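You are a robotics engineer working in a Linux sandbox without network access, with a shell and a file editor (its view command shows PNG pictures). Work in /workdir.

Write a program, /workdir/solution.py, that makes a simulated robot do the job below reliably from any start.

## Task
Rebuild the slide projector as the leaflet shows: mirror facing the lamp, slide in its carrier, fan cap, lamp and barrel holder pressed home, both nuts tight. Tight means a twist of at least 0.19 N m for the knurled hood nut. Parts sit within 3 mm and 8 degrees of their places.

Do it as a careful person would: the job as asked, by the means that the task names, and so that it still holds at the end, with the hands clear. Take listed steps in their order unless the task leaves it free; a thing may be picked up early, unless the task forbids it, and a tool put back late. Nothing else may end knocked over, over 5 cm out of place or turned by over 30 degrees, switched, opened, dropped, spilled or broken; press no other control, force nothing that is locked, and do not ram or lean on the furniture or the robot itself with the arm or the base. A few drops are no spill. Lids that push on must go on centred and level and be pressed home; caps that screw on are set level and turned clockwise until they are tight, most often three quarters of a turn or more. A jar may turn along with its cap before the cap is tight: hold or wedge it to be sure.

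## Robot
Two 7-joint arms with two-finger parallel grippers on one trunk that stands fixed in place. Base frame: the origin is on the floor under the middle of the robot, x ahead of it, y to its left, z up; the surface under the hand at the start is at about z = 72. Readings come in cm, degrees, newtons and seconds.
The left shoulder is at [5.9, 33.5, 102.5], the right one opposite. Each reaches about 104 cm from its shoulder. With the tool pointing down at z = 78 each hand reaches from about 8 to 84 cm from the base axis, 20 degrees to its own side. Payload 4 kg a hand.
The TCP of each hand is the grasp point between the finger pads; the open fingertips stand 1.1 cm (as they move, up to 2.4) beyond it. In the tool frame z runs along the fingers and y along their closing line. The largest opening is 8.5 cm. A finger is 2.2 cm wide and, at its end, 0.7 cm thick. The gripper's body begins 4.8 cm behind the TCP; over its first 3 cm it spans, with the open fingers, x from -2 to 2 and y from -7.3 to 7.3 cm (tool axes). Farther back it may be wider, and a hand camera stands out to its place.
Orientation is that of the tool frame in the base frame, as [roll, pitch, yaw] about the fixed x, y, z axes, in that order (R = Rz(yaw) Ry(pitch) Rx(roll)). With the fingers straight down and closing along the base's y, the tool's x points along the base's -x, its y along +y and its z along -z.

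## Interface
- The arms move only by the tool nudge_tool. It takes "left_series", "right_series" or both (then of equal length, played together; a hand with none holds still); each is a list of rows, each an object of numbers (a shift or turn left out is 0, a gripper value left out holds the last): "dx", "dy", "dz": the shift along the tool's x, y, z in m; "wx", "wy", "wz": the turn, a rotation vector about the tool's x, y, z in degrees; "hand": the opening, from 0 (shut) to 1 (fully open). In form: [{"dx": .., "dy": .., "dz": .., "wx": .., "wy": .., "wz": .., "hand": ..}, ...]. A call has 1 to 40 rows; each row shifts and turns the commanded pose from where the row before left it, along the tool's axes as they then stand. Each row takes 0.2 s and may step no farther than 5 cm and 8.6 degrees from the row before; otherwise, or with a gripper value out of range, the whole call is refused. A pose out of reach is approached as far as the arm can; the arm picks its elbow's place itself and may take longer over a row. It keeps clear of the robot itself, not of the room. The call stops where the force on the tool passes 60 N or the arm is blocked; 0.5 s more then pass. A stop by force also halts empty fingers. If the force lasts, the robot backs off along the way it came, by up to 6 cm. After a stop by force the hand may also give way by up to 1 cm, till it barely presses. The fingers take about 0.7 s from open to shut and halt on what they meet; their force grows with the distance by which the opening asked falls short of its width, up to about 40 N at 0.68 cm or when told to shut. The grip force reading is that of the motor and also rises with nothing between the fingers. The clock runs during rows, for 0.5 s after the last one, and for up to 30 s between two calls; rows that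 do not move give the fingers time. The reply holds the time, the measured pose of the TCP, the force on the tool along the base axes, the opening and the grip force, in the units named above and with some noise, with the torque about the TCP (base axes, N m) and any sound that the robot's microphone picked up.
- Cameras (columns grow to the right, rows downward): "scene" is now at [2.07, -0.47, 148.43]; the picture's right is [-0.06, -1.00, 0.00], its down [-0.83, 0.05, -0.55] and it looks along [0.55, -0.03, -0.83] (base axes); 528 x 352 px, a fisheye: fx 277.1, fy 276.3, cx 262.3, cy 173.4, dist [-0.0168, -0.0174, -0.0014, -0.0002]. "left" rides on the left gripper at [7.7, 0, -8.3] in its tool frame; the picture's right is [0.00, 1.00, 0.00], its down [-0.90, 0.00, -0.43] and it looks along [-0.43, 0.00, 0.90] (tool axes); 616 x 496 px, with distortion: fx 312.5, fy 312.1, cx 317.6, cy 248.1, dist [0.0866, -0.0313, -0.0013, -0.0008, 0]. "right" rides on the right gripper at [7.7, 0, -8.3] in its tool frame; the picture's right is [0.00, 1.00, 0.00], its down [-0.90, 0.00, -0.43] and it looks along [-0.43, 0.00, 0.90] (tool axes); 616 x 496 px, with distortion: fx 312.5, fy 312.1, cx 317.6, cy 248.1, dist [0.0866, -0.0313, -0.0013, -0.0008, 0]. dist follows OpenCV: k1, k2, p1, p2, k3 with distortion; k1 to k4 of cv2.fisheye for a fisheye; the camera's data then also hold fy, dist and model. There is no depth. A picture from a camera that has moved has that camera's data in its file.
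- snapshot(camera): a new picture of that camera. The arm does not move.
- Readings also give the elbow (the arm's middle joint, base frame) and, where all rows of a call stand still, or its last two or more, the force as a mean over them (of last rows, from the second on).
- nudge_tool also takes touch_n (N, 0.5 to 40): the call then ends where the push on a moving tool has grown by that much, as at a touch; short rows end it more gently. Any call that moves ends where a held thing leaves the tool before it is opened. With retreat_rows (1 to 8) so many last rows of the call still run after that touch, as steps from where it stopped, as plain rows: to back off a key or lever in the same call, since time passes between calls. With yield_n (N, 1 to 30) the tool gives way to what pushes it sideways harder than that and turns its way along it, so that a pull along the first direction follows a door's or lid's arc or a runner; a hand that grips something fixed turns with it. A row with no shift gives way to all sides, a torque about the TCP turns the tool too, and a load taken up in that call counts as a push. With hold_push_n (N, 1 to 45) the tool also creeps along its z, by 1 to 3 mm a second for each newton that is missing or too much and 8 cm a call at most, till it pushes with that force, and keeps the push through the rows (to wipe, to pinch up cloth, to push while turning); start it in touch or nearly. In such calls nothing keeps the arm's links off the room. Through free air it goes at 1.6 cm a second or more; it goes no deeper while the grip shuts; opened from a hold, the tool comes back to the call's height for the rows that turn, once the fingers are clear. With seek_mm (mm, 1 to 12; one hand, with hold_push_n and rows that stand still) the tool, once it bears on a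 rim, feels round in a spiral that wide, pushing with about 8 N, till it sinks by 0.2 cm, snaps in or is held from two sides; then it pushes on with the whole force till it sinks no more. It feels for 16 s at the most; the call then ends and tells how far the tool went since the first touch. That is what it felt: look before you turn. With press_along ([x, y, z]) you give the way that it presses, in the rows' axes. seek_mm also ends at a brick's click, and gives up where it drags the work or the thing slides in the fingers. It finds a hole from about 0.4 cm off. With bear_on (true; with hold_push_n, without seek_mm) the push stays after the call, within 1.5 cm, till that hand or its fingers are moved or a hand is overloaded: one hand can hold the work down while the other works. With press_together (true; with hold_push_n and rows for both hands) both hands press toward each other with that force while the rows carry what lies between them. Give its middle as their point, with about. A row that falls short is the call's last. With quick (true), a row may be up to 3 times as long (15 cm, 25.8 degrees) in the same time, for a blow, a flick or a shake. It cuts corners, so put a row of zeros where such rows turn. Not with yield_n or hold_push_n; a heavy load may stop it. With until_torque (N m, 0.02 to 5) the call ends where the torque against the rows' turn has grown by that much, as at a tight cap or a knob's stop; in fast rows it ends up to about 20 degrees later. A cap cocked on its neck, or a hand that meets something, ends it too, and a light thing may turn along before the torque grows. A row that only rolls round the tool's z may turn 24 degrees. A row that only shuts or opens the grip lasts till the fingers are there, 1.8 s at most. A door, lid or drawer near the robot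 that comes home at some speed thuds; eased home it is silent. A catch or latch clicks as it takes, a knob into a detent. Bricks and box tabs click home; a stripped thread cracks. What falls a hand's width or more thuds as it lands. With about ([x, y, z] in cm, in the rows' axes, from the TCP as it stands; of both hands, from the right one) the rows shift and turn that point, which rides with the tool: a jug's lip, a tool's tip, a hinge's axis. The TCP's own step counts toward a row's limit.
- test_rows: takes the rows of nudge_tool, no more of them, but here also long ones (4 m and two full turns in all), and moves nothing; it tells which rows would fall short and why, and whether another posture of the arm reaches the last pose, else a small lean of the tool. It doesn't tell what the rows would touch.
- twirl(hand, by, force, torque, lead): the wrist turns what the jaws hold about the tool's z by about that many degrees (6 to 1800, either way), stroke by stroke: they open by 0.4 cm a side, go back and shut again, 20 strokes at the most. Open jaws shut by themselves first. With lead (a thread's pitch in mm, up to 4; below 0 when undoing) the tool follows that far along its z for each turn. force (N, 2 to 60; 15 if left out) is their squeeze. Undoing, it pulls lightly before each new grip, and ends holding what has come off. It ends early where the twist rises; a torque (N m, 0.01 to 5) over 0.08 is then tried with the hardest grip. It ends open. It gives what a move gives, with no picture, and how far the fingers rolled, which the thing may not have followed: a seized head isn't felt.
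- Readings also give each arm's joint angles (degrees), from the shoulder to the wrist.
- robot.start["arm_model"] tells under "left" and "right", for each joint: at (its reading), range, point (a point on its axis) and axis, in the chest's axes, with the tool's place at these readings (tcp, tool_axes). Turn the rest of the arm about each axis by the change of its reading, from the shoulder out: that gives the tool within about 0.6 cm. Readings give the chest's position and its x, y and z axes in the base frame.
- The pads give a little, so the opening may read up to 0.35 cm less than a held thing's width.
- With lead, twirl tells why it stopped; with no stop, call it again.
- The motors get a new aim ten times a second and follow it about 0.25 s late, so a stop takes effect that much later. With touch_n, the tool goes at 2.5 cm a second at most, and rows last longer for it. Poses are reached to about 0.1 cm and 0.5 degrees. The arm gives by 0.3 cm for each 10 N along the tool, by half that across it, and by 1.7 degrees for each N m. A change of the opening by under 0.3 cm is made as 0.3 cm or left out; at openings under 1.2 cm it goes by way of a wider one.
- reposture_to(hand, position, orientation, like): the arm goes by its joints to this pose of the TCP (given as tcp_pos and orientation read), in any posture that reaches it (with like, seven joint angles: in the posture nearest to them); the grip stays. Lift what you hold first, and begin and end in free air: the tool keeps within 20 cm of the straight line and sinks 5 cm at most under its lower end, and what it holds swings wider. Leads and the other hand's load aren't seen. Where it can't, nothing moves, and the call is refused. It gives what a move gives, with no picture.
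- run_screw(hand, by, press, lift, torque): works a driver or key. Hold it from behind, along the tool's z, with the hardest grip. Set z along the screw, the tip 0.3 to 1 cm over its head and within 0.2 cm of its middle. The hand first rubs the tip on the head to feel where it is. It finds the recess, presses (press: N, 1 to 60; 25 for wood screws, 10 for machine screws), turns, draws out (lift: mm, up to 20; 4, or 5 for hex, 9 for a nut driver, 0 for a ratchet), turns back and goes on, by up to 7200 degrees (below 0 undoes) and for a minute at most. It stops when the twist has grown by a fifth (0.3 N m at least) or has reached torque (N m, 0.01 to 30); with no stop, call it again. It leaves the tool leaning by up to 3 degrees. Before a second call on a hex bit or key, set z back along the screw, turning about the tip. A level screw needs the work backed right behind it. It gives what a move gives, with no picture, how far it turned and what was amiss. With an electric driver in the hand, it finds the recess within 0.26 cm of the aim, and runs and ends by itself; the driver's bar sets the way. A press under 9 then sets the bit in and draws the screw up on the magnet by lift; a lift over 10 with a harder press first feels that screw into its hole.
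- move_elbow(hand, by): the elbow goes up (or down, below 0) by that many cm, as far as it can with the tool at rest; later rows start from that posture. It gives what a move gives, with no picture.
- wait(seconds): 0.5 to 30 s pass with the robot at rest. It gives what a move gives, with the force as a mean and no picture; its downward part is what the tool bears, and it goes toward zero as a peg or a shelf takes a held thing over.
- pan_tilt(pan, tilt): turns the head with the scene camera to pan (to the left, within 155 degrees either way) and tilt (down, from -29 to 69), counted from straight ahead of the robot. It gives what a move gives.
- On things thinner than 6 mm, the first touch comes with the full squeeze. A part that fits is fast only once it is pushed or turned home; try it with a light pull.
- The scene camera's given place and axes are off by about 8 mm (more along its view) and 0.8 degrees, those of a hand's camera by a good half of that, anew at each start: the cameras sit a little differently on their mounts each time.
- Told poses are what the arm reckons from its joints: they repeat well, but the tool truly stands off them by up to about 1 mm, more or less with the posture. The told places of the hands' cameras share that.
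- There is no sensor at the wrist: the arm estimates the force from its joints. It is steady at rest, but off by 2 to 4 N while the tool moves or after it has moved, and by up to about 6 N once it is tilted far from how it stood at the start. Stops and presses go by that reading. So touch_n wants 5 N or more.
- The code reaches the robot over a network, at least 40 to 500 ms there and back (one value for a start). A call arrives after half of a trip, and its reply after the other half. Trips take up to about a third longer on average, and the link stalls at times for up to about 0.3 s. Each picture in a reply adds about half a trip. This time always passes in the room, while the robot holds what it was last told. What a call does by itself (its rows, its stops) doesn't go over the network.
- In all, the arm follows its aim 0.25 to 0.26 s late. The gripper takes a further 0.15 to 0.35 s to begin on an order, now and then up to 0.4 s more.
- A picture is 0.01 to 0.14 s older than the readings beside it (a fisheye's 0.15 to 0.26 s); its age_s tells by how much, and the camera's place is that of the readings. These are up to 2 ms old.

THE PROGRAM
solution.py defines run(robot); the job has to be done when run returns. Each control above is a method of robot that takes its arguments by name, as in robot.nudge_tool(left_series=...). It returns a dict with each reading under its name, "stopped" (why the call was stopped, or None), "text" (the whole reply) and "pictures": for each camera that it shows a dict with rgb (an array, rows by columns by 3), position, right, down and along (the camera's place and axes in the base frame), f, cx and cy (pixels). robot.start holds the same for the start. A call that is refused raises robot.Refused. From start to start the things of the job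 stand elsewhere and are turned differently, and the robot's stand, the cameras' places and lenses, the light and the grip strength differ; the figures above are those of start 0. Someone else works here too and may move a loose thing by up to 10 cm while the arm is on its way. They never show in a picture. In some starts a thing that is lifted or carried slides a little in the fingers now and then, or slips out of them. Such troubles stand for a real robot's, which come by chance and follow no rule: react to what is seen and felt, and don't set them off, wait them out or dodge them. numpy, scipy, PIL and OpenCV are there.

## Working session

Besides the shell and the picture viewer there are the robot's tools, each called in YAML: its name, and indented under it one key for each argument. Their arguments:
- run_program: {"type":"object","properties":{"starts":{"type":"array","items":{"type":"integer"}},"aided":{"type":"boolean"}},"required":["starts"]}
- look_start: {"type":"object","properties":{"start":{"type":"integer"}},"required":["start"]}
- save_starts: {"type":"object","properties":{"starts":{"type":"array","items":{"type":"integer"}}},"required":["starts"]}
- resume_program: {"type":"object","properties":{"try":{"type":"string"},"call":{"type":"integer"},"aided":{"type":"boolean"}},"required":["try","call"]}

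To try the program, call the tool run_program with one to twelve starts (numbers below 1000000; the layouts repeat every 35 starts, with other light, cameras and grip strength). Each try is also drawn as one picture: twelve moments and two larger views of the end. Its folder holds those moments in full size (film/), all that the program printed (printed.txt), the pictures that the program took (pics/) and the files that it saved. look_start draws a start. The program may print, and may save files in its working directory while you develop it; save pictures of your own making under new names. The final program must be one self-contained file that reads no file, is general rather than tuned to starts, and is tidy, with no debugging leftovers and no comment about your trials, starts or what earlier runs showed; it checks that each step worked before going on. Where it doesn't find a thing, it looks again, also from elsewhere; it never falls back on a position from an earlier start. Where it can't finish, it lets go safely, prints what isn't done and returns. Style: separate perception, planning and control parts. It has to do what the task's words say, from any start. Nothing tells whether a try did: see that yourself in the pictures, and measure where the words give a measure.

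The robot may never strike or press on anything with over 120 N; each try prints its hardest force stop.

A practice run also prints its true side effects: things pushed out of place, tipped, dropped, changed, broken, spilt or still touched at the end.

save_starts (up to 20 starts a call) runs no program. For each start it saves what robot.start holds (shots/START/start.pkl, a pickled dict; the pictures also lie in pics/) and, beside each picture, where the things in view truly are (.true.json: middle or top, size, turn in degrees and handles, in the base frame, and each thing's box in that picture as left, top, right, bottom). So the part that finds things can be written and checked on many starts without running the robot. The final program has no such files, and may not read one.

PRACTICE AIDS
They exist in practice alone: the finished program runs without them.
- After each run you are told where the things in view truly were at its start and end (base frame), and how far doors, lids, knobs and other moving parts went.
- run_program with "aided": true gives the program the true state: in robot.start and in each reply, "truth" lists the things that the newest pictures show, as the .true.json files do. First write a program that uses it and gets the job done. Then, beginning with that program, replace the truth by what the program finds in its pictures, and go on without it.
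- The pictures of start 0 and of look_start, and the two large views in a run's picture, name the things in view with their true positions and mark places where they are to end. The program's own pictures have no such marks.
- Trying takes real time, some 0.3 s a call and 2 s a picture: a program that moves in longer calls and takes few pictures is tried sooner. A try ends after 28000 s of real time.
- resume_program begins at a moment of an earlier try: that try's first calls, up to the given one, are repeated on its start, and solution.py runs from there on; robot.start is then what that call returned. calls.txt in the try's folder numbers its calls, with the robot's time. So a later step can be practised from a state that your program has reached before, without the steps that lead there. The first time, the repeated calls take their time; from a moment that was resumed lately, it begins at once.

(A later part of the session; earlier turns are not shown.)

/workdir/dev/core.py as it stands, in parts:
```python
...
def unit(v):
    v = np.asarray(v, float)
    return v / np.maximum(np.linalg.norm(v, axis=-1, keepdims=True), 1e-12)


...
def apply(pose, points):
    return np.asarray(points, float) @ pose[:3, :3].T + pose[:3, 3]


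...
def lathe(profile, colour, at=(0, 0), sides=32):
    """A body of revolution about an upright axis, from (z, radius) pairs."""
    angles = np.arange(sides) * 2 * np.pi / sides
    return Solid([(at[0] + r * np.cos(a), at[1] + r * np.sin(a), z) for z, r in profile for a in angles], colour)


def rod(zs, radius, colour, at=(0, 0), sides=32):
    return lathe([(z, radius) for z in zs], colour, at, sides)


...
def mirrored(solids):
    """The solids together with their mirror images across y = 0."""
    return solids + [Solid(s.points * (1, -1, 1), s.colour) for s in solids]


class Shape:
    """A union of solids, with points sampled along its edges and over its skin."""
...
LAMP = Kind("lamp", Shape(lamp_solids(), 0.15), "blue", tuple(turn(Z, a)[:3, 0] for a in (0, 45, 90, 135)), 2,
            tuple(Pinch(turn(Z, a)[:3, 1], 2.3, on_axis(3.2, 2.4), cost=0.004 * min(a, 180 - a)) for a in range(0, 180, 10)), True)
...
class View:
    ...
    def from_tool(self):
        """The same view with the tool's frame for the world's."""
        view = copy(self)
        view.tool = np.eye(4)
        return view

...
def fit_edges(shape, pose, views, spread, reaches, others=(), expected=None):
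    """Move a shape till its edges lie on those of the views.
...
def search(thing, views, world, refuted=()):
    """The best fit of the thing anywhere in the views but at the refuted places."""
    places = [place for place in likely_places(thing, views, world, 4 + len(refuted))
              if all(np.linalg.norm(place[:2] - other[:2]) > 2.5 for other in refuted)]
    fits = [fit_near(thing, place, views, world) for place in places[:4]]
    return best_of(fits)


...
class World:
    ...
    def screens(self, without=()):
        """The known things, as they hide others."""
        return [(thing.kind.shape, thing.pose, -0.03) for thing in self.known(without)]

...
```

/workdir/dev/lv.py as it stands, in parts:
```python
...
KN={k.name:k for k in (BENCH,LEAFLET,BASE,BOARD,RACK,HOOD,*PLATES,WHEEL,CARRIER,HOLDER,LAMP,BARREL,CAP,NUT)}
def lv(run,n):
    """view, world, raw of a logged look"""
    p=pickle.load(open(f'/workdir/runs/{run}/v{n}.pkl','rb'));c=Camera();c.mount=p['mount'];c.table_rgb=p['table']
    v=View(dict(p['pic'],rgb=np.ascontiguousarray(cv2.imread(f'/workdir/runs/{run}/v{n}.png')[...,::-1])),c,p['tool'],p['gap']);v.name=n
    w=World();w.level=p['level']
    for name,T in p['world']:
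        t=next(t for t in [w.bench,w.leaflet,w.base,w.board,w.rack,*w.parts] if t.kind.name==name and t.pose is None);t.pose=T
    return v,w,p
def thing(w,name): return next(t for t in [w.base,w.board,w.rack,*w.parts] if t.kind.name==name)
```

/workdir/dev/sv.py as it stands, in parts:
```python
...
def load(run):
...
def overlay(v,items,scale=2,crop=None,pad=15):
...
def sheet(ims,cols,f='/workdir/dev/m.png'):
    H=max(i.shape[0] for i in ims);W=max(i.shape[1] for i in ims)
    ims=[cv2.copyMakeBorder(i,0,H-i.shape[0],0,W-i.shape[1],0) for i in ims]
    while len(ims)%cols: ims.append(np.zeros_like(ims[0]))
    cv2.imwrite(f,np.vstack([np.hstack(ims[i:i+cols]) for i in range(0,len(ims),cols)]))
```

```bash
cd /workdir && cat src/90_job.py dev/dbg.py; cat dev/lg.sh dev/st.sh dev/lv.py dev/sv.py dev/ed.py
```

```text
# ======================================================================================
# The job
# ======================================================================================

@dataclass(frozen=True, eq=False)
class Step:
    kind: Kind
    seat: np.ndarray        # the part's pose in the frame of the base
    depth: float            # how far above its seat it meets its guides
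    slack: float = 0.25     # how far above its seat it may stop before it is let go
    finish: str = None


STEPS = (Step(WHEEL, shift(FAN_X, 0, 4.2), 3.3),
         Step(CAP, shift(FAN_X, 0, 6.7), 0.8, 0.4, "press"),
         Step(LAMP, shift(LAMP_X, 0, 4.31), 1.0, 0.6, "press"),
         Step(MIRROR, shift(MIRROR_X, 0, OPTICAL_AXIS), 2.0),
         Step(BRASS_LENS, shift(BRASS_X, 0, OPTICAL_AXIS), 2.0),
         Step(GREEN_FILTER, shift(GREEN_X, 0, OPTICAL_AXIS), 2.0),
         Step(STEEL_LENS, shift(STEEL_X, 0, OPTICAL_AXIS), 2.0),
         Step(HOOD, shift(-4.28, 0, DECK), 7.6),
         Step(NUT, shift(POST_X, POST_Y, 10.85), 1.0, 0.95, "screw"),
         Step(NUT, shift(POST_X, -POST_Y, 10.85), 1.0, 0.95, "screw"),
         Step(CARRIER, shift(CARRIER_X, 0, DECK), 2.2),
         Step(SLIDE, shift(CARRIER_X, 0, 6.4), 3.8),
         Step(BARREL, shift(8.62, 0, OPTICAL_AXIS) @ turn(Y, 90), 1.3),
         Step(HOLDER, shift(CRADLE_X, 0, 4.99), 1.2, 0.7, "press"))


def misfit(part, goal):
    """The distance and the angle by which a part is off its goal."""
    middle = part.kind.shape.middle
    if part.kind.folds > 2:
        angle = angle_between(part.pose[:3, 2], goal[:3, 2])
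    else:
        angle = min(apart(part.pose @ alike, goal)[1] for alike in part.kind.alike)
    return np.linalg.norm(part.middle - apply(goal, middle)), angle


def recover(rig):
    """Leave the hands empty and clear after a setback."""
    for arm in rig.arms:
        if arm.load is not None:
            let_go(arm, rig.world, max(arm.gap, 1))
        elif not arm.parked:
            rise(arm, 4)


def fit_part(rig, part, step):
    """Look at the part and do the next thing it needs; tells whether it is done."""
    world = rig.world
    views = rig.locate(part)
    if part.kind is MIRROR and part.carrier is not world.base and mirror_facing(part, views, world) < 0:
        for plate in world.known():
            if plate is part or plate.carrier is part.carrier is world.rack:
                plate.pose = plate.pose @ turn(Z, 180)
    goal = world.base.pose @ step.seat
    distance, angle = misfit(part, goal)
    if distance < 0.3 and angle < 7:
        part.pose, part.carrier = goal, world.base
        return True
    transfer, final = plan_transfer(rig.arms, world, part, goal, step.finish == "screw")
    if transfer is None:
        raise Setback(f"there is no way to take hold of the {part.kind.name}")
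    pick(rig, part, transfer)
    if not final:
        set_down(rig, transfer)
        return False
    insert(rig, transfer, step)
    if step.finish == "press":
        part.pose = world.base.pose @ step.seat
        press_home(rig, part)
    return False


def run(robot):
    rig = Rig(robot)
    rig.get_bearings()
    waiting = list(rig.world.parts)
    for step in STEPS:
        part = next(part for part in waiting if part.kind is step.kind)
        waiting.remove(part)
        for _ in range(4):
            try:
                if fit_part(rig, part, step):
                    break
            except Setback as setback:
                print(f"{step.kind.name}: {setback}")
                recover(rig)
        else:
            print(f"Not done: {step.kind.name}")
            break
    for arm in rig.arms:
        rig.park(arm)


# ---------------- dev only ----------------
import time as _time, pickle as _pickle, traceback as _tb
np.set_printoptions(suppress=True,linewidth=200,precision=2)
_LOG=open('log.txt','w',buffering=1);_S={'n':0,'t':0,'truth':{},'v':0,'t0':_time.time()}
def _log(*a): print('[%d %.0f]'%(_S['n'],_S['t']),*a,file=_LOG)
def _p6(T): return np.r_[T[:3,3],rotation_vector(T)].round(2)
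_call=Arm.call
def _logged_call(self,control,aim,**k):
    before=self.pose;r=_call(self,control,aim,**k);_S['n']+=1;_S['t']=self.reply['t']
    opts={a:b for a,b in k.items() if a not in('left_series','right_series','position','orientation','like','hand','press_along')}
    rows=k.get(self.side+'_series',[])
    if rows!=[{}] or opts: _log('   ',self.side[0],control[:6],len(rows),opts or '','d',(self.pose-before)[:3,3].round(2),'miss',None if aim is None else offset_between(aim,self.pose).round(2),'F',self.reading('contact_force'),'gap',self.gap,(self.stopped or '').split(': ')[-1][:60],*['%s=%s'%(a,b) for a,b in self.reply.items() if a not in _S['keys'] and 'allow' not in a and 'stopped' not in a and ('mean' not in a or 'hold_push_n' in k) and (self.side in a or not a.startswith(('left','right')))])
    if control=='twirl': _log('      TEXT',[l for l in self.reply['text'].split('\n') if not l.startswith(('left_','right_','chest','head','t:'))])
    return r
Arm.call=_logged_call
def _look(self):
    self.rows([{}],self.aim);o=self.robot.snapshot(camera=self.side);_S['n']+=1;pic=o['pictures'][self.side]
    v=View(pic,self.camera,self.pose,self.gap);v.name=_S['n']
    cv2.imwrite('v%d.png'%v.name,pic['rgb'][...,::-1])
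    _pickle.dump(dict(pic={k:x for k,x in pic.items() if k!='rgb'},side=self.side,tool=self.pose,gap=self.gap,truth=o.get('truth'),mount=self.camera.mount,table=self.camera.table_rgb,load=self.load and self.load.kind.name,hold=self.hold,level=_S['w'].level,
        world=[(t.kind.name,t.pose) for t in [_S['w'].bench]+_S['w'].known()]),open('v%d.pkl'%v.name,'wb'))
    _S['truth']=o.get('truth') or [];return v
Arm.look=_look
_NAMES={'projector base':'projector base','lens rack':'lens rack','fan wheel':'fan wheel','fan cap':'fan cap','lamp':'projector lamp','mirror':'lamp mirror','slide':'colour slide','hood':'lamp hood','hood nut':'knurled hood nut','parts board':'projector parts board'}
def _terr(kind,pose):
    c=apply(pose,kind.shape.middle);L=[np.array(t['centre'])-c for t in _S['truth'] if t['name']==_NAMES.get(kind.name,kind.name)]
    return 'true-fit %s'%min(L,key=np.linalg.norm).round(2) if L else ''
def _f(f): return 'sup %.2f seen %d col %.2f m %.2f'%(f.support,f.seen,f.colours,f.merit)
def _wrap(name,after=None,before=None,owner=None):
    fn=getattr(owner,name) if owner else globals()[name]
    def w(*a,**k):
        if before: before(*a,**k)
        r=fn(*a,**k)
        if after: after(r,*a,**k)
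        return r
    setattr(owner,name,w) if owner else globals().__setitem__(name,w)
def _ln(T): return 'lean %.0f cam %+.1f hd %.0f'%(angle_between(T[:3,2],-Z),T[2,0],np.degrees(np.arctan2(T[1,0],T[0,0])))
_wrap('search',lambda f,th,V,*a,**k:_log(' search',th.kind.name,_f(f),None if f.pose is None else _p6(f.pose)))
_wrap('search_rack',lambda f,th,V,*a,**k:_log(' rack',th.kind.name,_f(f)))
_wrap('fit_in_hand',lambda f,p,h,v,w:_log('  hand v%d'%v.name,_f(f),offset_between(h,f.pose).round(2),_terr(p.kind,v.tool@f.pose)))
_wrap('mirror_facing',lambda r,*a:_log(' facing %.2f'%r))
_wrap('plan_transfer',lambda r,arms,w,p,*a:_log(' plan',r[1],r[0] and (r[0].arm.side,round(r[0].cost,1),r[0].width,_ln(r[0].start@inverse(r[0].hold)),_ln(r[0].goal@inverse(r[0].hold)))))
_wrap('misfit',lambda r,p,g:_log(' located',p.kind.name,_p6(p.pose),'off goal %.2f %.1f'%r,offset_between(g,p.pose)[:3].round(2) if r[0]<2 else '',_terr(p.kind,p.pose)))
_wrap('fit_part',before=lambda rig,p,s:_log('==',p.kind.name,'real %.0f'%(_time.time()-_S['t0'])))
for _n in('pick','insert','set_down','press_home','recover','let_go'): _wrap(_n,before=lambda *a,_n=_n:_log(' -',_n))
_wrap('press_home',lambda r,rig,p:_log('  top over base %.2f'%(r-rig.world.base.pose[2,3])))
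_wrap('let_go',before=lambda arm,w,*a:_log('  part in base frame',_p6(inverse(w.base.pose)@arm.pose@arm.hold)))
_wrap('push_down',before=lambda arm,*a,**k:arm.load and _log('  part in base frame',_p6(inverse(_S['w'].base.pose)@arm.pose@arm.hold)))
_fe=fit_edges
def fit_edges(shape,pose,views,spread,*a,**k):
    f=_fe(shape,pose,views,spread,*a,**k)
    if shape is BASE.shape and views[0].load: _log('  base',_f(f),offset_between(pose,f.pose).round(2))
    return f
_rf=refine
def refine(th,pose,views,w,spread=None):
    import sys
    f=_rf(th,pose,views,w,spread)
    if sys._getframe(1).f_code.co_name in('pick','locate'): _log('  refine',[v.name for v in views],_f(f),offset_between(pose,f.pose).round(2))
    return f
_wrap('fit_near',lambda f,th,pl,V,w:len(V)<3 and _log('  near',_f(f),None if f.pose is None else _p6(f.pose)))
_si=Setback.__init__
Setback.__init__=lambda s,*a:(_log('!! SETBACK',*a),_si(s,*a))[1]
_wrap('__init__',lambda r,rig,robot:_S.update(w=rig.world,keys=set(robot.start)),owner=Rig)
_run=run
def run(robot):
    try: _run(robot)
    except Exception: _log(_tb.format_exc());print(_tb.format_exc()[-600:])
    _log('END real %.0f'%(_time.time()-_S['t0']))

import os as _os
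def _save(rig,p,s):
    w=rig.world;T=[w.bench,w.leaflet,w.base,w.board,w.rack,*w.parts]
    _pickle.dump(dict(things=[(t.pose,T.index(t.carrier) if t.carrier else None) for t in T],level=w.level,step=STEPS.index(s),start=_S['start'],
        arms=[(a.camera.mount,a.camera.table_rgb,a.parked) for a in rig.arms]),open('state%d.pkl'%_S['n'],'wb'))
_wrap('fit_part',before=_save)
_fp=fit_part
def fit_part(rig,p,s): return True if STEPS.index(s)<_S.get('skip',0) else _fp(rig,p,s)
_run2=run
def run(robot):
    global STEPS
    if robot.start['t']>0:
        tr,n=open('/workdir/dev/resume.txt').read().split();st=_pickle.load(open('/workdir/runs/%s/state%s.pkl'%(tr,n),'rb'));_S['n']=int(n)
        for k,v in st['start'].items(): robot.start.setdefault(k,v)
        def gb(rig):
            w=rig.world;T=[w.bench,w.leaflet,w.base,w.board,w.rack,*w.parts];w.level=st['level']
            for t,(p,c) in zip(T,st['things']): t.pose,t.carrier=p,None if c is None else T[c]
            for a,x in zip(rig.arms,st['arms']): a.camera.mount,a.camera.table_rgb,a.parked=x
        Rig.get_bearings=gb;_S['skip']=st['step']
    _S['start']={k:v for k,v in robot.start.items() if k in('arm_model','chest position','chest axes')}
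    _run2(robot)
#!/bin/bash
# lg.sh run [from-pattern] : compact log
grep -v "^\[[0-9]* [0-9]*\]     [lr] \(repost\|nudge_\) [0-9]*  d.*gap [0-9.]* *$" /workdir/runs/$1/log.txt | awk -v p="$2" 'p==""||$0~p{f=1} f' | sed 's/np.float64//g;s/  */ /g;s/the force on the tool changed.*/touch/' | cut -c1-${3:-230}
#!/bin/bash
# st.sh prefix : setbacks and end of each run
for d in /workdir/runs/$1*; do echo "## $(basename $d) $(tail -n1 $d/log.txt | cut -c1-80)"; awk '/\] == /{s=$0;sub(/.*== /,"",s);sub(/ real.*/,"",s)} /SETBACK|Error|seek_mm/{l=$0; if(l~/seek_mm/) l=$1 " " $2 " seek"; print "   " s ": " substr(l,1,110)}' $d/log.txt | head -${2:-12}; done
from sv import *
KN={k.name:k for k in (BENCH,LEAFLET,BASE,BOARD,RACK,HOOD,*PLATES,WHEEL,CARRIER,HOLDER,LAMP,BARREL,CAP,NUT)}
def lv(run,n):
    """view, world, raw of a logged look"""
    p=pickle.load(open(f'/workdir/runs/{run}/v{n}.pkl','rb'));c=Camera();c.mount=p['mount'];c.table_rgb=p['table']
    v=View(dict(p['pic'],rgb=np.ascontiguousarray(cv2.imread(f'/workdir/runs/{run}/v{n}.png')[...,::-1])),c,p['tool'],p['gap']);v.name=n
    w=World();w.level=p['level']
    for name,T in p['world']:
        t=next(t for t in [w.bench,w.leaflet,w.base,w.board,w.rack,*w.parts] if t.kind.name==name and t.pose is None);t.pose=T
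    return v,w,p
def thing(w,name): return next(t for t in [w.base,w.board,w.rack,*w.parts] if t.kind.name==name)
import pickle,glob,sys,time,os
from core import *
np.set_printoptions(suppress=True,linewidth=170)
def load(run):
    out={};truth={}
    for h in 'rl':
        cam=Camera();V=[]
        for f in sorted(glob.glob(f'/workdir/runs/{run}/{h}[sc][0-9].pkl')):
            p=pickle.load(open(f,'rb'));v=View(p,cam,p['read'],8.51);v.name=f[-7:-4];v.read=p.get('read');V.append(v)
            for t in p['truth']:
                L=truth.setdefault(t['name'],[])
                if not any(np.allclose(t['centre'],u['centre'],atol=.3) for u in L): L.append(t)
        out[h]=V
    return out,truth
RUNS=[f'010_start{i}' for i in (8,29,6,14,15,20)]
def overlay(v,items,scale=2,crop=None,pad=15):
    im=(255*(v.rgb[...,::-1]/255.)**.7).astype(np.uint8)
    px=np.vstack([v.project(apply(T,Contour(v,s,T,[v.fingers]).points)) for s,T in items]+[np.zeros((0,2))])
    lo,hi=np.zeros(2,int),v.size
    if crop:
        c=np.vstack([v.project(apply(T,s.corners)) for s,T in items]);c=c[c[:,0]>-99]
        if len(c):
            lo=np.clip(c.min(0)-pad,0,v.size-20).astype(int);hi=np.clip(c.max(0)+pad,lo+20,v.size).astype(int)
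        scale=crop/max(hi-lo)
    im=cv2.resize(im[lo[1]:hi[1],lo[0]:hi[0]],None,fx=scale,fy=scale,interpolation=cv2.INTER_CUBIC)
    for q in (px-lo+.5)*scale-.5: cv2.circle(im,(int(round(q[0]*8)),int(round(q[1]*8))),5,(0,255,0),-1,cv2.LINE_AA,3)
    return im
def sheet(ims,cols,f='/workdir/dev/m.png'):
    H=max(i.shape[0] for i in ims);W=max(i.shape[1] for i in ims)
    ims=[cv2.copyMakeBorder(i,0,H-i.shape[0],0,W-i.shape[1],0) for i in ims]
    while len(ims)%cols: ims.append(np.zeros_like(ims[0]))
    cv2.imwrite(f,np.vstack([np.hstack(ims[i:i+cols]) for i in range(0,len(ims),cols)]))
def sub(f,a,b,n=1):
    f=f if '/' in f else __import__('glob').glob('/workdir/src/'+f+'*')[0]
    s=open(f).read(); assert a in s,(f,a); open(f,'w').write(s.replace(a,b,n))
def between(f,a,b,new):
    f=f if '/' in f else __import__('glob').glob('/workdir/src/'+f+'*')[0]
    s=open(f).read();i=s.index(a);j=s.index(b,i) if b else len(s);open(f,'w').write(s[:i]+new+s[j:])
```

```bash
cd /workdir && dev/lg.sh 021_start2 "== lamp" 200 | head -60; echo; dev/lg.sh 021_start8 "== lamp" 200 | head -50
```

```text
[125 229] == lamp real 156
[132 239] refine [129, 132] sup 0.83 seen 876 col 0.60 m 0.85 [0.02 0. 0.18 0.1 0.17 0.56]
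[132 239] near sup 0.83 seen 881 col 0.59 m 0.85 [ 72.17 -14.54 73.25 123.57 10.41 -121.73]
[132 239] located lamp [ 72.17 -14.54 73.22 122.59 10.33 -122.65] off goal 15.44 115.2 true-fit [-0. 0.01 -0.02]
[132 239] plan True ('right', (10.9), (2.3), 'lean 30 cam -0.5 hd -171', 'lean 60 cam +0.9 hd 90')
[132 239] - pick
[135 246] refine [135] sup 0.85 seen 483 col 0.38 m 0.66 [-0.14 0.06 0.04 0.06 -0.26 0.24]
[137 250] r nudge_ 4 {'touch_n': 12} d [-0.14 0.16 -4.77] miss [-0.01 0.09 0.02 -0.23 0.06 -0.29] F [-1.1 -0.8 2. ] gap 3.53 
[138 251] r nudge_ 5 {'touch_n': 7} d [ 0.04 -0.1 -1.22] miss [ 0.03 -0.01 0. -0.23 0.06 -0.29] F [-0.1 -0.7 2.5] gap 3.53 
[142 255] hand v142 sup 0.80 seen 503 col 0.07 m 0.41 [ 0.09 -0.03 -0.17 0.74 -0.6 0.06] true-fit [ 0.32 0. -0.05]
[142 255] - insert
[147 265] hand v147 sup 0.78 seen 507 col 0.51 m 0.70 [ 0.18 0.01 -0.13 0.19 0.74 -0.34] true-fit [-0.01 0.15 -0.42]
[147 265] base sup 0.72 seen 1398 col 0.00 m 0.35 [-0.04 -0.03 -0.05 -0. -0.01 -0.03]
[148 267] r nudge_ 3 {'touch_n': 12} d [ 0. 0.05 -3.06] miss [ 0.02 0.03 -0.01 -0.11 0.11 -0. ] F [-0.8 -0.3 1.6] gap 2.29 
[150 268] hand v150 sup 0.82 seen 510 col 0.53 m 0.76 [ 0.01 0.01 -0.01 0.57 -0. -0.4 ] true-fit [ 0. 0.22 -0.45]
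[150 268] base sup 0.73 seen 3057 col 0.00 m 0.36 [-0.01 -0. -0.01 -0. -0.03 -0.02]
[152 271] r nudge_ 8 {'touch_n': 7} d [ 0.09 -0.01 -0.54] miss [ 0.04 0.07 1.37 -0.11 0.13 -0.1 ] F [-1.2 -0.5 1. ] gap 2.29 touch
[152 271] part in base frame [-3.47 0.04 5.37 -0.13 -0.11 -0.1 ]
[153 274] r nudge_ 12 {'hold_push_n': 14} d [-0.02 -0.01 -0.16] miss None F [-2.6 -1.3 14.3] gap 2.29 right_mean force=[-2.5, -1.61, 12.59]
[153 274] part in base frame [-3.5 0.03 5.24 0.04 0.59 0.04]
[154 290] r nudge_ 12 {'hold_push_n': 14, 'seek_mm': 3} d [-0.35 0.1 -0.09] miss None F [8.4 0.9 8.1] gap 2.29 right_mean force=[0.05, -2.27, 8.79] the right tool went since the first touch=[-0.35, 0.
[156 291] hand v156 sup 0.75 seen 509 col 0.58 m 0.72 [-0.1 0.04 -0.15 2.98 -3.39 -2.46] true-fit [ 0.06 0.12 -0.35]
[158 293] r nudge_ 1 {'touch_n': 12} d [ 0.98 -0.41 0.58] miss [ 0.01 -0.05 -0.02 0.35 0.35 0.06] F [-1.8 0.4 -0.5] gap 2.29 
[160 294] hand v160 sup 0.80 seen 517 col 0.52 m 0.73 [ 0.01 0.02 -0.01 1.73 0.07 -1.2 ] true-fit [ 0.02 0.19 -0.34]
[160 294] base sup 0.76 seen 3268 col 0.00 m 0.37 [-0.01 -0.01 -0.01 -0. -0.03 -0.05]
[162 297] r nudge_ 8 {'touch_n': 7} d [ 0.08 -0.03 -0.56] miss [ 0.05 -0.06 1.32 0.11 0.02 0.5 ] F [-0.8 0.5 1.8] gap 2.29 touch
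[162 297] part in base frame [-3.35 0.04 5.33 -0.02 0.11 0.5 ]
[163 300] r nudge_ 12 {'hold_push_n': 14} d [-0.02 -0.02 -0.16] miss None F [-3. -2.4 14. ] gap 2.29 right_mean force=[-2.53, -2.22, 12.46]
[163 300] part in base frame [-3.34 0.03 5.18 0.07 0.4 0.32]
[164 316] r nudge_ 12 {'hold_push_n': 14, 'seek_mm': 3} d [-0.07 -0.09 -0.17] miss None F [0.7 1.6 8.3] gap 2.23 right_mean force=[-0.81, -1.3, 9.17] the right tool went since the first touch=[-0.1, -
[166 317] hand v166 sup 0.75 seen 494 col 0.51 m 0.68 [ 0.06 -0.02 0. 2.23 1.01 -0.6 ] true-fit [ 0.04 0.15 -0.39]
[168 319] r nudge_ 1 {'touch_n': 12} d [0.02 0.4 0.53] miss [ 0.02 0.01 0.04 0.06 0.13 -0.25] F [-0.8 -0.8 -0.1] gap 2.23 
[170 320] hand v170 sup 0.77 seen 496 col 0.49 m 0.68 [ 0.03 -0.02 0. -0.31 0.39 0.43] true-fit [ 0.09 0.16 -0.41]
[170 320] base sup 0.78 seen 3221 col 0.00 m 0.38 [ 0. -0. 0.01 -0. -0.02 0.01]
[172 322] r nudge_ 8 {'touch_n': 7} d [ 0.03 -0.03 -0.25] miss [ 0.07 -0.06 1.64 -0.01 -0.13 -0.1 ] F [-1.4 -0.1 2.5] gap 2.23 touch
[172 322] part in base frame [-3.34 0.08 5.65 0.13 -0.01 -0.1 ]
[173 325] r nudge_ 12 {'hold_push_n': 14} d [-0.05 -0.03 -0.12] miss None F [-2.6 -2.9 13.9] gap 2.23 right_mean force=[-2.33, -2.31, 12.82]
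[173 325] part in base frame [-3.33 0.03 5.55 0.29 0.37 0.02]
[174 342] r nudge_ 12 {'hold_push_n': 14, 'seek_mm': 3} d [-0.06 0.05 -0.42] miss None F [ 1.2 -2.6 8.9] gap 2.23 right_mean force=[-2.04, -1.6, 9.3] the right tool went since the first touch=[-0.06, 
[176 343] hand v176 sup 0.72 seen 498 col 0.52 m 0.66 [ 0. -0.01 0.01 -0.29 -0.36 0.6 ] true-fit [ 0.02 0.17 -0.35]
[177 344] !! SETBACK the lamp does not go in
[177 344] - recover
[177 344] part in base frame [-3.55 -0.32 5.99 -0.36 0.01 -1.96]
[177 344] - let_go
[179 346] == lamp real 246
[188 360] refine [185, 188] sup 0.33 seen 833 col -0.52 m 0.00 [ 0.28 -0.12 0.57 -5.12 -3.41 0.41]
[188 360] near sup 0.77 seen 831 col 0.39 m 0.64 [ 59.85 -5.86 77.65 -83.84 60.21 68.79]
[188 360] located lamp [ 59.85 -5.87 77.47 -79.96 57.43 71.1 ] off goal 1.64 90.0 [ 0.37 -1.01 1.23] true-fit [-0.03 0.01 -0.07]
[188 360] plan True None
[188 360] !! SETBACK there is no way to take hold of the lamp
[188 360] - recover
[189 391] == lamp real 401
[195 403] refine [192, 195] sup 0.76 seen 912 col 0.30 m 0.57 [ 0. 0. 0.27 -5.37 -2.44 0.33]
[195 403] near sup 0.76 seen 909 col 0.30 m 0.57 [ 59.86 -5.87 77.76 -83.56 65.08 71.47]
[195 403] located lamp [ 59.86 -5.87 77.73 -85.49 59.52 67.41] off goal 1.61 95.7 [ 0.37 -1.01 1.49] true-fit [-0.03 0.02 -0.1 ]
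[195 403] plan True None
[195 403] !! SETBACK there is no way to take hold of the lamp
[195 403] - recover
[196 434] == lamp real 549
[202 444] refine [199, 202] sup 0.76 seen 908 col 0.33 m 0.59 [ 0.01 0.01 0. -0.3 -0.56 0.18]

[125 236] == lamp real 161
[132 246] refine [129, 132] sup 0.82 seen 894 col 0.56 m 0.81 [-0.05 -0.05 0.06 0.57 0.67 -0.01]
[132 246] near sup 0.82 seen 895 col 0.56 m 0.81 [ 71.1 -4.7 73.25 121.94 13.41 -121.31]
[132 246] located lamp [ 71.1 -4.7 73.24 121.5 13.39 -121.72] off goal 16.26 114.2 true-fit [ 0.06 -0.14 -0.04]
[132 246] plan True ('right', (10.7), (2.3), 'lean 30 cam -0.5 hd -169', 'lean 60 cam +0.9 hd 90')
[132 246] - pick
[135 251] refine [135] sup 0.83 seen 492 col 0.57 m 0.80 [-0.07 0.03 0.04 -0.02 0.1 0.35]
[137 255] r nudge_ 4 {'touch_n': 12} d [-0.13 0.03 -4.72] miss [-0.04 -0. 0.03 0.1 0.22 0.2 ] F [ 0.5 -2. -0.6] gap 3.48 
[138 257] r nudge_ 5 {'touch_n': 7} d [ 0.04 0.02 -1.26] miss [ 0. 0.02 -0.03 0.1 0.22 0.1 ] F [ 1.6 -1.5 0.4] gap 3.48 
[142 260] hand v142 sup 0.83 seen 528 col 0.03 m 0.39 [ 0.15 -0.01 -0.16 2.26 0.1 -0.89] true-fit [ 0.35 -0.06 -0.18]
[142 260] - insert
[147 268] hand v147 sup 0.83 seen 514 col 0.58 m 0.80 [ 0.12 0.01 -0.09 0.84 0.43 -0.67] true-fit [ 0.04 0.08 -0.51]
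[147 268] base sup 0.81 seen 1423 col 0.00 m 0.39 [ 0.01 -0.01 0.06 0.01 -0.01 -0.04]
[148 270] r nudge_ 2 {'touch_n': 12} d [-0.04 0.03 -2.84] miss [-0.04 -0.02 0. -0.04 -0.13 0.22] F [-0.5 -1.5 0.1] gap 2.29 
[150 271] hand v150 sup 0.84 seen 520 col 0.52 m 0.77 [ 0.01 0. -0.02 0.8 0.02 -0.56] true-fit [ 0.04 0.08 -0.52]
[150 271] base sup 0.80 seen 3132 col 0.00 m 0.39 [ 0.01 -0.01 0.01 0.01 -0.02 -0.04]
[152 274] r nudge_ 8 {'touch_n': 7} d [-0.02 0.1 -0.67] miss [ 0.02 0.07 1.25 -0.14 -0.23 0.24] F [ 1. -0.5 0.2] gap 2.29 touch
[152 274] part in base frame [-3.46 0.02 5.25 0.23 -0.14 0.24]
[153 277] r nudge_ 12 {'hold_push_n': 14} d [ 0. 0. -0.12] miss None F [ 0.1 -0.9 14.2] gap 2.29 right_mean force=[0.21, -0.98, 12.87]
[153 277] part in base frame [-3.51 0.03 5.16 0.24 0.66 0.03]
[154 293] r nudge_ 12 {'hold_push_n': 14, 'seek_mm': 3} d [ 0.06 0.24 -0.17] miss None F [-4. -5.1 8.2] gap 2.29 right_mean force=[0.13, -1.63, 8.01] the right tool went since the first touch=[0.08, 0
[156 294] hand v156 sup 0.78 seen 519 col 0.59 m 0.76 [-0.03 0. -0.3 0.84 -5.2 -0.5 ] true-fit [-0.04 0.01 -0.46]
[158 296] r nudge_ 1 {'touch_n': 12} d [-0.28 -0.31 0.53] miss [-0.01 -0.02 0.08 -0.03 -0.05 -0.15] F [ 1.4 0. -0.6] gap 2.29 
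[160 297] hand v160 sup 0.79 seen 533 col 0.56 m 0.75 [ 0. 0. 0.06 -0.37 1.32 0.21] true-fit [-0.01 0.15 -0.39]
[160 297] base sup 0.81 seen 3318 col 0.00 m 0.40 [ 0.01 -0.01 0.01 0.02 -0.03 -0.02]
[162 299] r nudge_ 8 {'touch_n': 7} d [ 0.02 0.05 -0.78] miss [ 0.08 0.05 1.16 0.08 0.11 -0.19] F [ 0.2 -0.2 0.1] gap 2.29 touch
[162 299] part in base frame [-3.45 0.08 5.17 -0.11 0.08 -0.19]
[163 302] r nudge_ 12 {'hold_push_n': 14} d [-0.01 0.02 -0.12] miss None F [-0.2 -2.7 14.8] gap 2.29 right_mean force=[-0.11, -2.39, 12.9]
[163 302] part in base frame [-3.51 0.08 5.08 0.17 0.76 -0.03]
[164 319] r nudge_ 12 {'hold_push_n': 14, 'seek_mm': 3} d [-0.23 -0.22 -0.17] miss None F [3.6 3.7 7. ] gap 2.29 right_mean force=[2.09, -1.78, 7.96] the right tool went since the first touch=[-0.21, 
[166 320] hand v166 sup 0.79 seen 552 col 0.56 m 0.75 [ 0.13 0.01 -0.03 4.01 0.91 -2.23] true-fit [ 0.02 0.13 -0.41]
[168 322] r nudge_ 1 {'touch_n': 12} d [0.22 0.4 0.51] miss [ 0.04 -0. 0.01 0.28 0.01 0.18] F [ 0. -0.6 -0.3] gap 2.29 
[170 322] hand v170 sup 0.81 seen 553 col 0.52 m 0.74 [ 0.03 0. 0.03 0.58 0.88 -0.48] true-fit [ 0.04 0.06 -0.49]
[170 322] base sup 0.81 seen 3315 col 0.00 m 0.40 [ 0. -0. 0.01 0.02 -0.02 0.01]
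[172 325] r nudge_ 8 {'touch_n': 7} d [-0.06 -0.03 -0.47] miss [ 0.02 -0.02 1.47 0.36 -0.44 0.18] F [ 1.7 -1. 1. ] gap 2.29 touch
[172 325] part in base frame [-3.4 0.04 5.5 0.44 0.36 0.18]
[173 328] r nudge_ 12 {'hold_push_n': 14} d [ 0.01 0.03 -0.39] miss None F [-0.6 -3.2 13. ] gap 2.29 right_mean force=[-0.32, -3.24, 11.53]
[173 328] part in base frame [-3.44 0.04 5.11 0.38 0.57 0.16]
[174 345] r nudge_ 12 {'hold_push_n': 14, 'seek_mm': 3} d [-0.18 -0.14 -0.17] miss None F [3.3 1.4 7. ] gap 2.29 right_mean force=[1.54, -1.78, 7.64] the right tool went since the first touch=[-0.19, 
[176 345] hand v176 sup 0.76 seen 553 col 0.54 m 0.72 [ 0.08 -0.01 -0.02 1.32 0.44 -0.45] true-fit [ 0.01 0.11 -0.41]
[177 346] !! SETBACK the lamp does not go in
[177 346] - recover
[177 346] part in base frame [-3.13 -0.24 6. -0.09 0.71 -2.74]
[177 346] - let_go
[179 349] == lamp real 244
[188 364] refine [185, 188] sup 0.75 seen 801 col 0.61 m 0.76 [-0.09 0.23 -0.76 -0.13 -0.03 -1.99]
[188 364] near sup 0.00 seen 0 col 0.00 m 0.00 None
[188 364] located lamp [ 54.18 0.19 77.32 0.49 0.44 -94.63] off goal 0.99 4.8 [-0.33 -0.05 0.93] true-fit [ 0.02 -0.07 -0.02]
[188 364] plan True ('right', (0.2), (2.3), 'lean 1 cam +0.0 hd 85', 'lean 0 cam +0.0 hd 90')
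[188 364] - pick
```

```bash
cd /workdir/dev && ./build.sh dbg.py >/dev/null 2>&1; cat build.sh; cat > t1.py <<'E'
from lv import *
ims=[]
for run,n in (('021_start8',142),('021_start8',150),('021_start2',150)):
    v,w,p=lv(run,n)
    t=[t for t in p['truth'] if t['name']=='projector lamp'][0]
    print({k:t[k] for k in t if k!='box'})
    T=v.tool@p['hold']
    print(p['hold'].round(2), apply(T,LAMP.shape.middle))
    ims.append(overlay(v,[(LAMP.shape,T)],crop=520,pad=40))
sheet(ims,3)
E
python3 t1.py
```

```text
#!/bin/bash
# build.sh [extra files] -> solution.py ; always also dev/core.py (importable)
cd /workdir; cat src/*.py > dev/core.py; cat dev/core.py "$@" > solution.py
{'name': 'projector lamp', 'centre': [68.9, -5.2, 77.1], 'size': [2.4, 2.4, 6.6], 'yaw': 115.0, 'tilt': 91, 'foot_top_z': [75.8, 78.5]}
[[-0.5   0.    0.87 -2.15]
 [ 0.    1.    0.    0.  ]
 [-0.87  0.   -0.5   3.49]
 [ 0.    0.    0.    1.  ]] [68.75428324 -5.10281103 77.21813976]
{'name': 'projector lamp', 'centre': [54.5, 0.3, 80.4], 'size': [2.4, 2.4, 6.6], 'yaw': -89.0, 'tilt': 1, 'foot_top_z': [77.1, 83.7]}
[[-0.51  0.03  0.86 -1.88]
 [ 0.06  1.    0.   -0.  ]
 [-0.86  0.05 -0.51  3.25]
 [ 0.    0.    0.    1.  ]] [54.46387451  0.22758717 80.89834792]
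{'name': 'projector lamp', 'centre': [59.5, -4.6, 80.3], 'size': [2.4, 2.4, 6.6], 'yaw': -90.0, 'tilt': 1, 'foot_top_z': [77.0, 83.7]}
[[-0.5   0.    0.86 -1.88]
 [ 0.02  1.    0.   -0.02]
 [-0.86  0.02 -0.5   3.19]
 [ 0.    0.    0.    1.  ]] [59.49609394 -4.81295035 80.73582431]
```

View /workdir/dev/m.png

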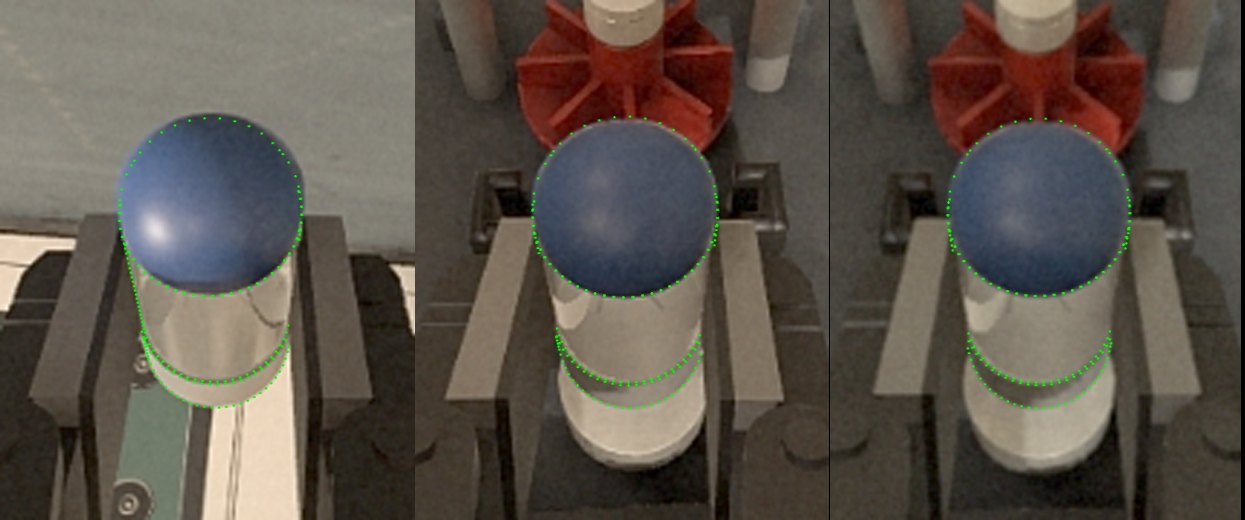

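```bash
cd /workdir/dev && grep -n "hand v" ../runs/021_start[1-9]/log.txt | awk -F'hand ' '{print}' | head -0; for r in ../runs/021_start*; do awk -v r=$(basename $r) '/\] == /{s=$4} /hand v/{print r, s, $4, $6, $0}' $r/log.txt | sed 's/  */ /g' | awk '{printf "%s %s %s %s ", $1,$2,$3,$4; i=index($0,"true-fit"); print substr($0,i)}' ; done | awk '{k=$2; a[k]=a[k] " | " substr($1,10) $3 " " $6 $7 "," $8 "," $9} END{for(k in a) print k, a[k]}' | cut -c1-900
```

```text
brass-framed  | 8v291 [-0.01-0.13,0.08], | 8v296 [-0.06-0.22,0.23], | 8v299 [-0.04-0.16,0.17],
barrel  | 8v624 [0.09,-0.1,0.1 | 8v629 [0.02,-0.12,-0.06] | 8v650 [0.11,-0.1,0.04] | 8v680 [0.07,-0.05,0.01] | 8v685 [0.04,-0.07,-0.04] | 8v707 [0.05,-0.07,0.03] | 8v712 [0.02,-0.12,-0.06] | 8v715 [0.02,-0.02,0.02] | 8v721 [0.01,-0.07,0.01]
fan  | 1v61 [0.05,-0.05,0.12] | 1v65 [0.07,-0.07,0.12] | 1v68 [0.01,-0.02,0.05] | 1v106 [0.08,-0.04,0.11] | 1v110 [0.08,-0.13,0.14] | 1v113 [0.13,-0.11,0.2 | 2v62 [0.09,-0.05,0.07] | 2v66 [0.10.,0.11], | 2v69 [-0.070.02,0.04], | 2v96 [0.110.16,0.27], | 2v100 [0.080.08,0.22], | 2v103 [0.160.03,0.25], | 3v63 [0.010.,0.01], | 3v67 [0.07,-0.,0.11] | 3v70 [-0.04-0.01,-0.03], | 4v65 [0.01,-0.09,-0.01] | 4v69 [0.01,-0.12,-0.03] | 4v72 [-0.06-0.03,0.05], | 5v69 [0.04,-0.,0.01] | 5v73 [0.050.02,0.09], | 5v76 [-0.050.02,0.01], | 6v62 [0.110.06,0.08], | 6v65 [0.120.02,0.13], | 6v68 [0.020.05,0.01], | 6v95 [0.120.02,0.13], | 6v99 [0.070.03,0.11], | 6v102 [0.120.14,0.25], | 8v61 [-0.05-0.01,0.04], | 8v65 [0.02,-0.06,0.09] | 8v68 [-0.020.03,0.04], | 8v96 [-0.15-0.03,0.11], | 8v100 [0.13,-0.03,0.11] | 8v103 [0.20.,0.22],
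mirror  | 8v254 [0.01,-0.12,0.05] | 8v259 [-0.09-0.08,0.11], | 8v262 [-0.05-0.18,0.12],
lens  | 8v590 [-0.02-0.09,-0.05], | 8v594 [0.01,-0.17,-0.1 | 8v597 [0.03,-0.14,-0.04]
hood  | 8v402 [-0.03-0.04,-0.04], | 8v406 [-0.03-0.05,-0.02], | 8v409 [-0.02-0.09,-0.08], | 8v437 [-0.03-0.11,-0.01], | 8v440 [-0.-0.15,-0.11], | 8v443 [-0.1-0.16,-0.13], | 8v477 [0.01,-0.1,-0.02] | 8v481 [-0.01-0.14,-0.09], | 8v484 [0.04,-0.12,-0.12] | 8v490 [0.09,-0.11,-0.06]
lamp  | 2v142 [0.32,0.,-0.05] | 2v147 [-0.010.15,-0.42], | 2v150 [0.,0.22,-0.45] | 2v156 [0.06,0.12,-0.35] | 2v160 [0.02,0.19,-0.34] | 2v166 [0.04,0.15,-0.39] | 2v170 [0.09,0.16,-0.41] | 2v176 [0.02,0.17,-0.35] | 6v142 [0.07,-0.03,0.03] | 6v147 [0.04,-0.04,0. | 6v150 [-0.03-0.01,-0.07], | 8v142 [0.35,-0.06,-0.18] | 8v147 [0.04,0.08,-0.51] | 8v150 [0.04,0.08,-0.52] | 8v156 [-0.040.01,-0.46], | 8v160 [-0.010.15,-0.39], | 8v166 [0.02,0.13,-0.41] | 8v170 [0.04,0.06,-0.49] | 8v176 [0.01,0.11,-0.41] | 8v198 [0.,-0.3,-0.4] | 8v201 [-0.01-0.28,-0.45], | 8v204 [0.01,-0.32,-0.39] | 8v210 [-0.05-0.35,-0.43], | 8v214 [-0.-0.26,-0.41], | 8v220 [0.02,-0.34,-0.46]
steel-framed  | 8v365 [-0.09-0.01,-0.04], | 8v370 [-0.08-0.06,0.02], | 8v373 [-0.04-0.08,-0.07],
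slide  | 8v521 [-0.10.02,0.05], | 8v524 [0.02,-0.08,0.06] | 8v527 [0.020.04,0.08], | 8v555 [-0.01-0.03,-0.1,] | 8v560 [-0.010.03,-0.1,] | 8v563 [-0.02-0.01,-0.07],
green  | 8v328 [0.05,-0.15,0.15] | 8v333 [-0.05-0.05,0.05], | 8v336 [-0.05-0.09,-0.04],
```

```bash
cd /workdir/dev && cat > t1.py <<'E'
from lv import *
import core
def lamp(rb,rg,rd,zd,hd):
    dome = [(zd + hd * np.sin(a), rd * np.cos(a)) for a in np.radians([0, 15, 30, 45, 60, 75, 88])]
    return Shape([rod((0, 1.16), rb, "steel"), rod((1.16, zd), rg, "glass"), lathe(dome, "blue")]
            + mirrored([lathe([(0, 0.18), (-0.85, 0.18), (-1.0, 0.09)], "brass", (0, 0.6), 12)]),0.15)
H=[lv(r,n) for r,n in (('021_start8',142),('021_start8',150),('021_start2',142),('021_start2',150))]
L=[[lv(r,n) for n in (129,132)] for r in ('021_start8','021_start2')]
for par in ((1.19,1.15,1.15,4.4,1.2),(1.2,1.2,1.2,4.4,1.2),(1.2,1.18,1.18,4.4,1.2),(1.2,1.17,1.19,4.4,1.2),(1.2,1.15,1.2,4.4,1.2)):
    s=lamp(*par);out=[]
    for v,w,p in H:
        c=np.array([t for t in p['truth'] if t['name']=='projector lamp'][0]['centre'])
        f=fit_edges(s,p['hold'],[v.from_tool()],(1,.06,1,1,5,1),(8,6,4,3,2,2,2))
        out.append('%.2f %s'%(f.support,(c-apply(v.tool@f.pose,s.middle)).round(2)))
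    for vs in L:
        w=vs[0][1];th=thing(w,'lamp');c=np.array([t for t in vs[0][2]['truth'] if t['name']=='projector lamp'][0]['centre'])
        f=fit_edges(s,th.pose,[x[0] for x in vs],(1,1,1,5,5,5),(8,6,4,3,2,2,2),w.screens([th]))
        out.append('L %.2f %s'%(f.support,(c-apply(f.pose,s.middle)).round(2)))
    print(par,*out)
E
python3 t1.py
```

```text
(1.19, 1.15, 1.15, 4.4, 1.2) 0.83 [ 0.36 -0.06 -0.18] 0.84 [ 0.04  0.08 -0.52] 0.80 [ 0.33  0.   -0.05] 0.81 [ 0.    0.22 -0.45] L 0.81 [ 0.05 -0.14 -0.05] L 0.83 [-0.    0.01 -0.02]
(1.2, 1.2, 1.2, 4.4, 1.2) 0.85 [ 0.03 -0.12 -0.05] 0.84 [ 0.03 -0.06 -0.17] 0.84 [-0.01 -0.06  0.08] 0.84 [ 0.    0.07 -0.09] L 0.76 [ 0.05 -0.12  0.01] L 0.75 [-0.01  0.03  0.02]
(1.2, 1.18, 1.18, 4.4, 1.2) 0.84 [ 0.16 -0.1  -0.1 ] 0.84 [ 0.03 -0.01 -0.3 ] 0.83 [ 0.13 -0.04  0.03] 0.83 [ 0.    0.13 -0.24] L 0.80 [ 0.05 -0.13 -0.  ] L 0.81 [-0.01  0.02  0.01]
(1.2, 1.17, 1.19, 4.4, 1.2) 0.83 [ 0.13 -0.1  -0.09] 0.84 [ 0.04 -0.03 -0.26] 0.81 [ 0.09 -0.03  0.04] 0.82 [-0.    0.12 -0.2 ] L 0.82 [ 0.05 -0.13 -0.01] L 0.82 [-0.01  0.01  0.  ]
(1.2, 1.15, 1.2, 4.4, 1.2) 0.85 [ 0.05 -0.11 -0.05] 0.83 [ 0.03 -0.05 -0.19] 0.83 [-0.01 -0.05  0.09] 0.79 [ 0.    0.08 -0.11] L 0.81 [ 0.05 -0.14 -0.03] L 0.82 [-0.01  0.01 -0.  ]
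```

```bash
cd /workdir/dev && cat > t2.py <<'E'
from lv import *
import re,collections,sys
N={'lamp':'projector lamp','mirror':'lamp mirror','slide':'colour slide','hood':'lamp hood','hood nut':'knurled hood nut'}
R=collections.defaultdict(list)
for d in sorted(glob.glob('/workdir/runs/%s*'%sys.argv[1])):
    run=d.split('/')[-1]
    for l in open(d+'/log.txt'):
        m=re.search(r'hand v(\d+) sup ([\d.]+).*true-fit \[(.*)\]',l)
        if not m: continue
        p=pickle.load(open(f'{d}/v{m[1]}.pkl','rb'));e=np.array(m[3].split(),float)
        k=KN[p['load']];c=apply(p['tool']@p['hold'],k.shape.middle);eye=(p['tool']@p['mount'])[:3,3]
        r=unit(c-eye);R[k.name].append((run[9:],e@r,np.linalg.norm(c-eye),np.linalg.norm(e-(e@r)*r)))
for k,L in R.items():
    by=collections.defaultdict(list)
    for r,a,dd,lat in L: by[r].append(a)
    print('%-18s'%k,'dist %.1f'%np.mean([x[2] for x in L]),'lat %.2f'%np.median([x[3] for x in L]),' '.join('%s:%+.2f'%(r,np.median(a)) for r,a in by.items()))
E
python3 t2.py 021; python3 t2.py 01 2>/dev/null; python3 t2.py 020
```

```text
fan wheel          dist 13.4 lat 0.05 1:-0.13 2:-0.11 3:-0.01 4:-0.06 5:-0.03 6:-0.14 8:-0.03
fan cap            dist 13.1 lat 0.05 1:-0.19 2:-0.29 6:-0.17 8:-0.18
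lamp               dist 13.1 lat 0.05 2:+0.40 6:-0.02 8:+0.49
mirror             dist 14.2 lat 0.09 8:-0.14
brass-framed lens  dist 14.4 lat 0.07 8:-0.23
green heat filter  dist 14.3 lat 0.05 8:-0.07
steel-framed lens  dist 14.2 lat 0.09 8:+0.01
hood               dist 16.6 lat 0.06 8:+0.05
hood nut           dist 13.3 lat 0.10 8:+0.14
slide carrier      dist 13.3 lat 0.08 8:-0.08
slide              dist 15.2 lat 0.05 8:+0.07
lens barrel        dist 12.9 lat 0.07 8:+0.12
barrel holder      dist 12.6 lat 0.08 8:-0.04
hood nut           dist 13.3 lat 0.05 0:-0.06
slide carrier      dist 13.1 lat 0.05 0:-0.12
slide              dist 15.1 lat 0.04 0:+0.01
lens barrel        dist 12.9 lat 0.03 0:+0.04
barrel holder      dist 12.5 lat 0.06 0:+0.02
```

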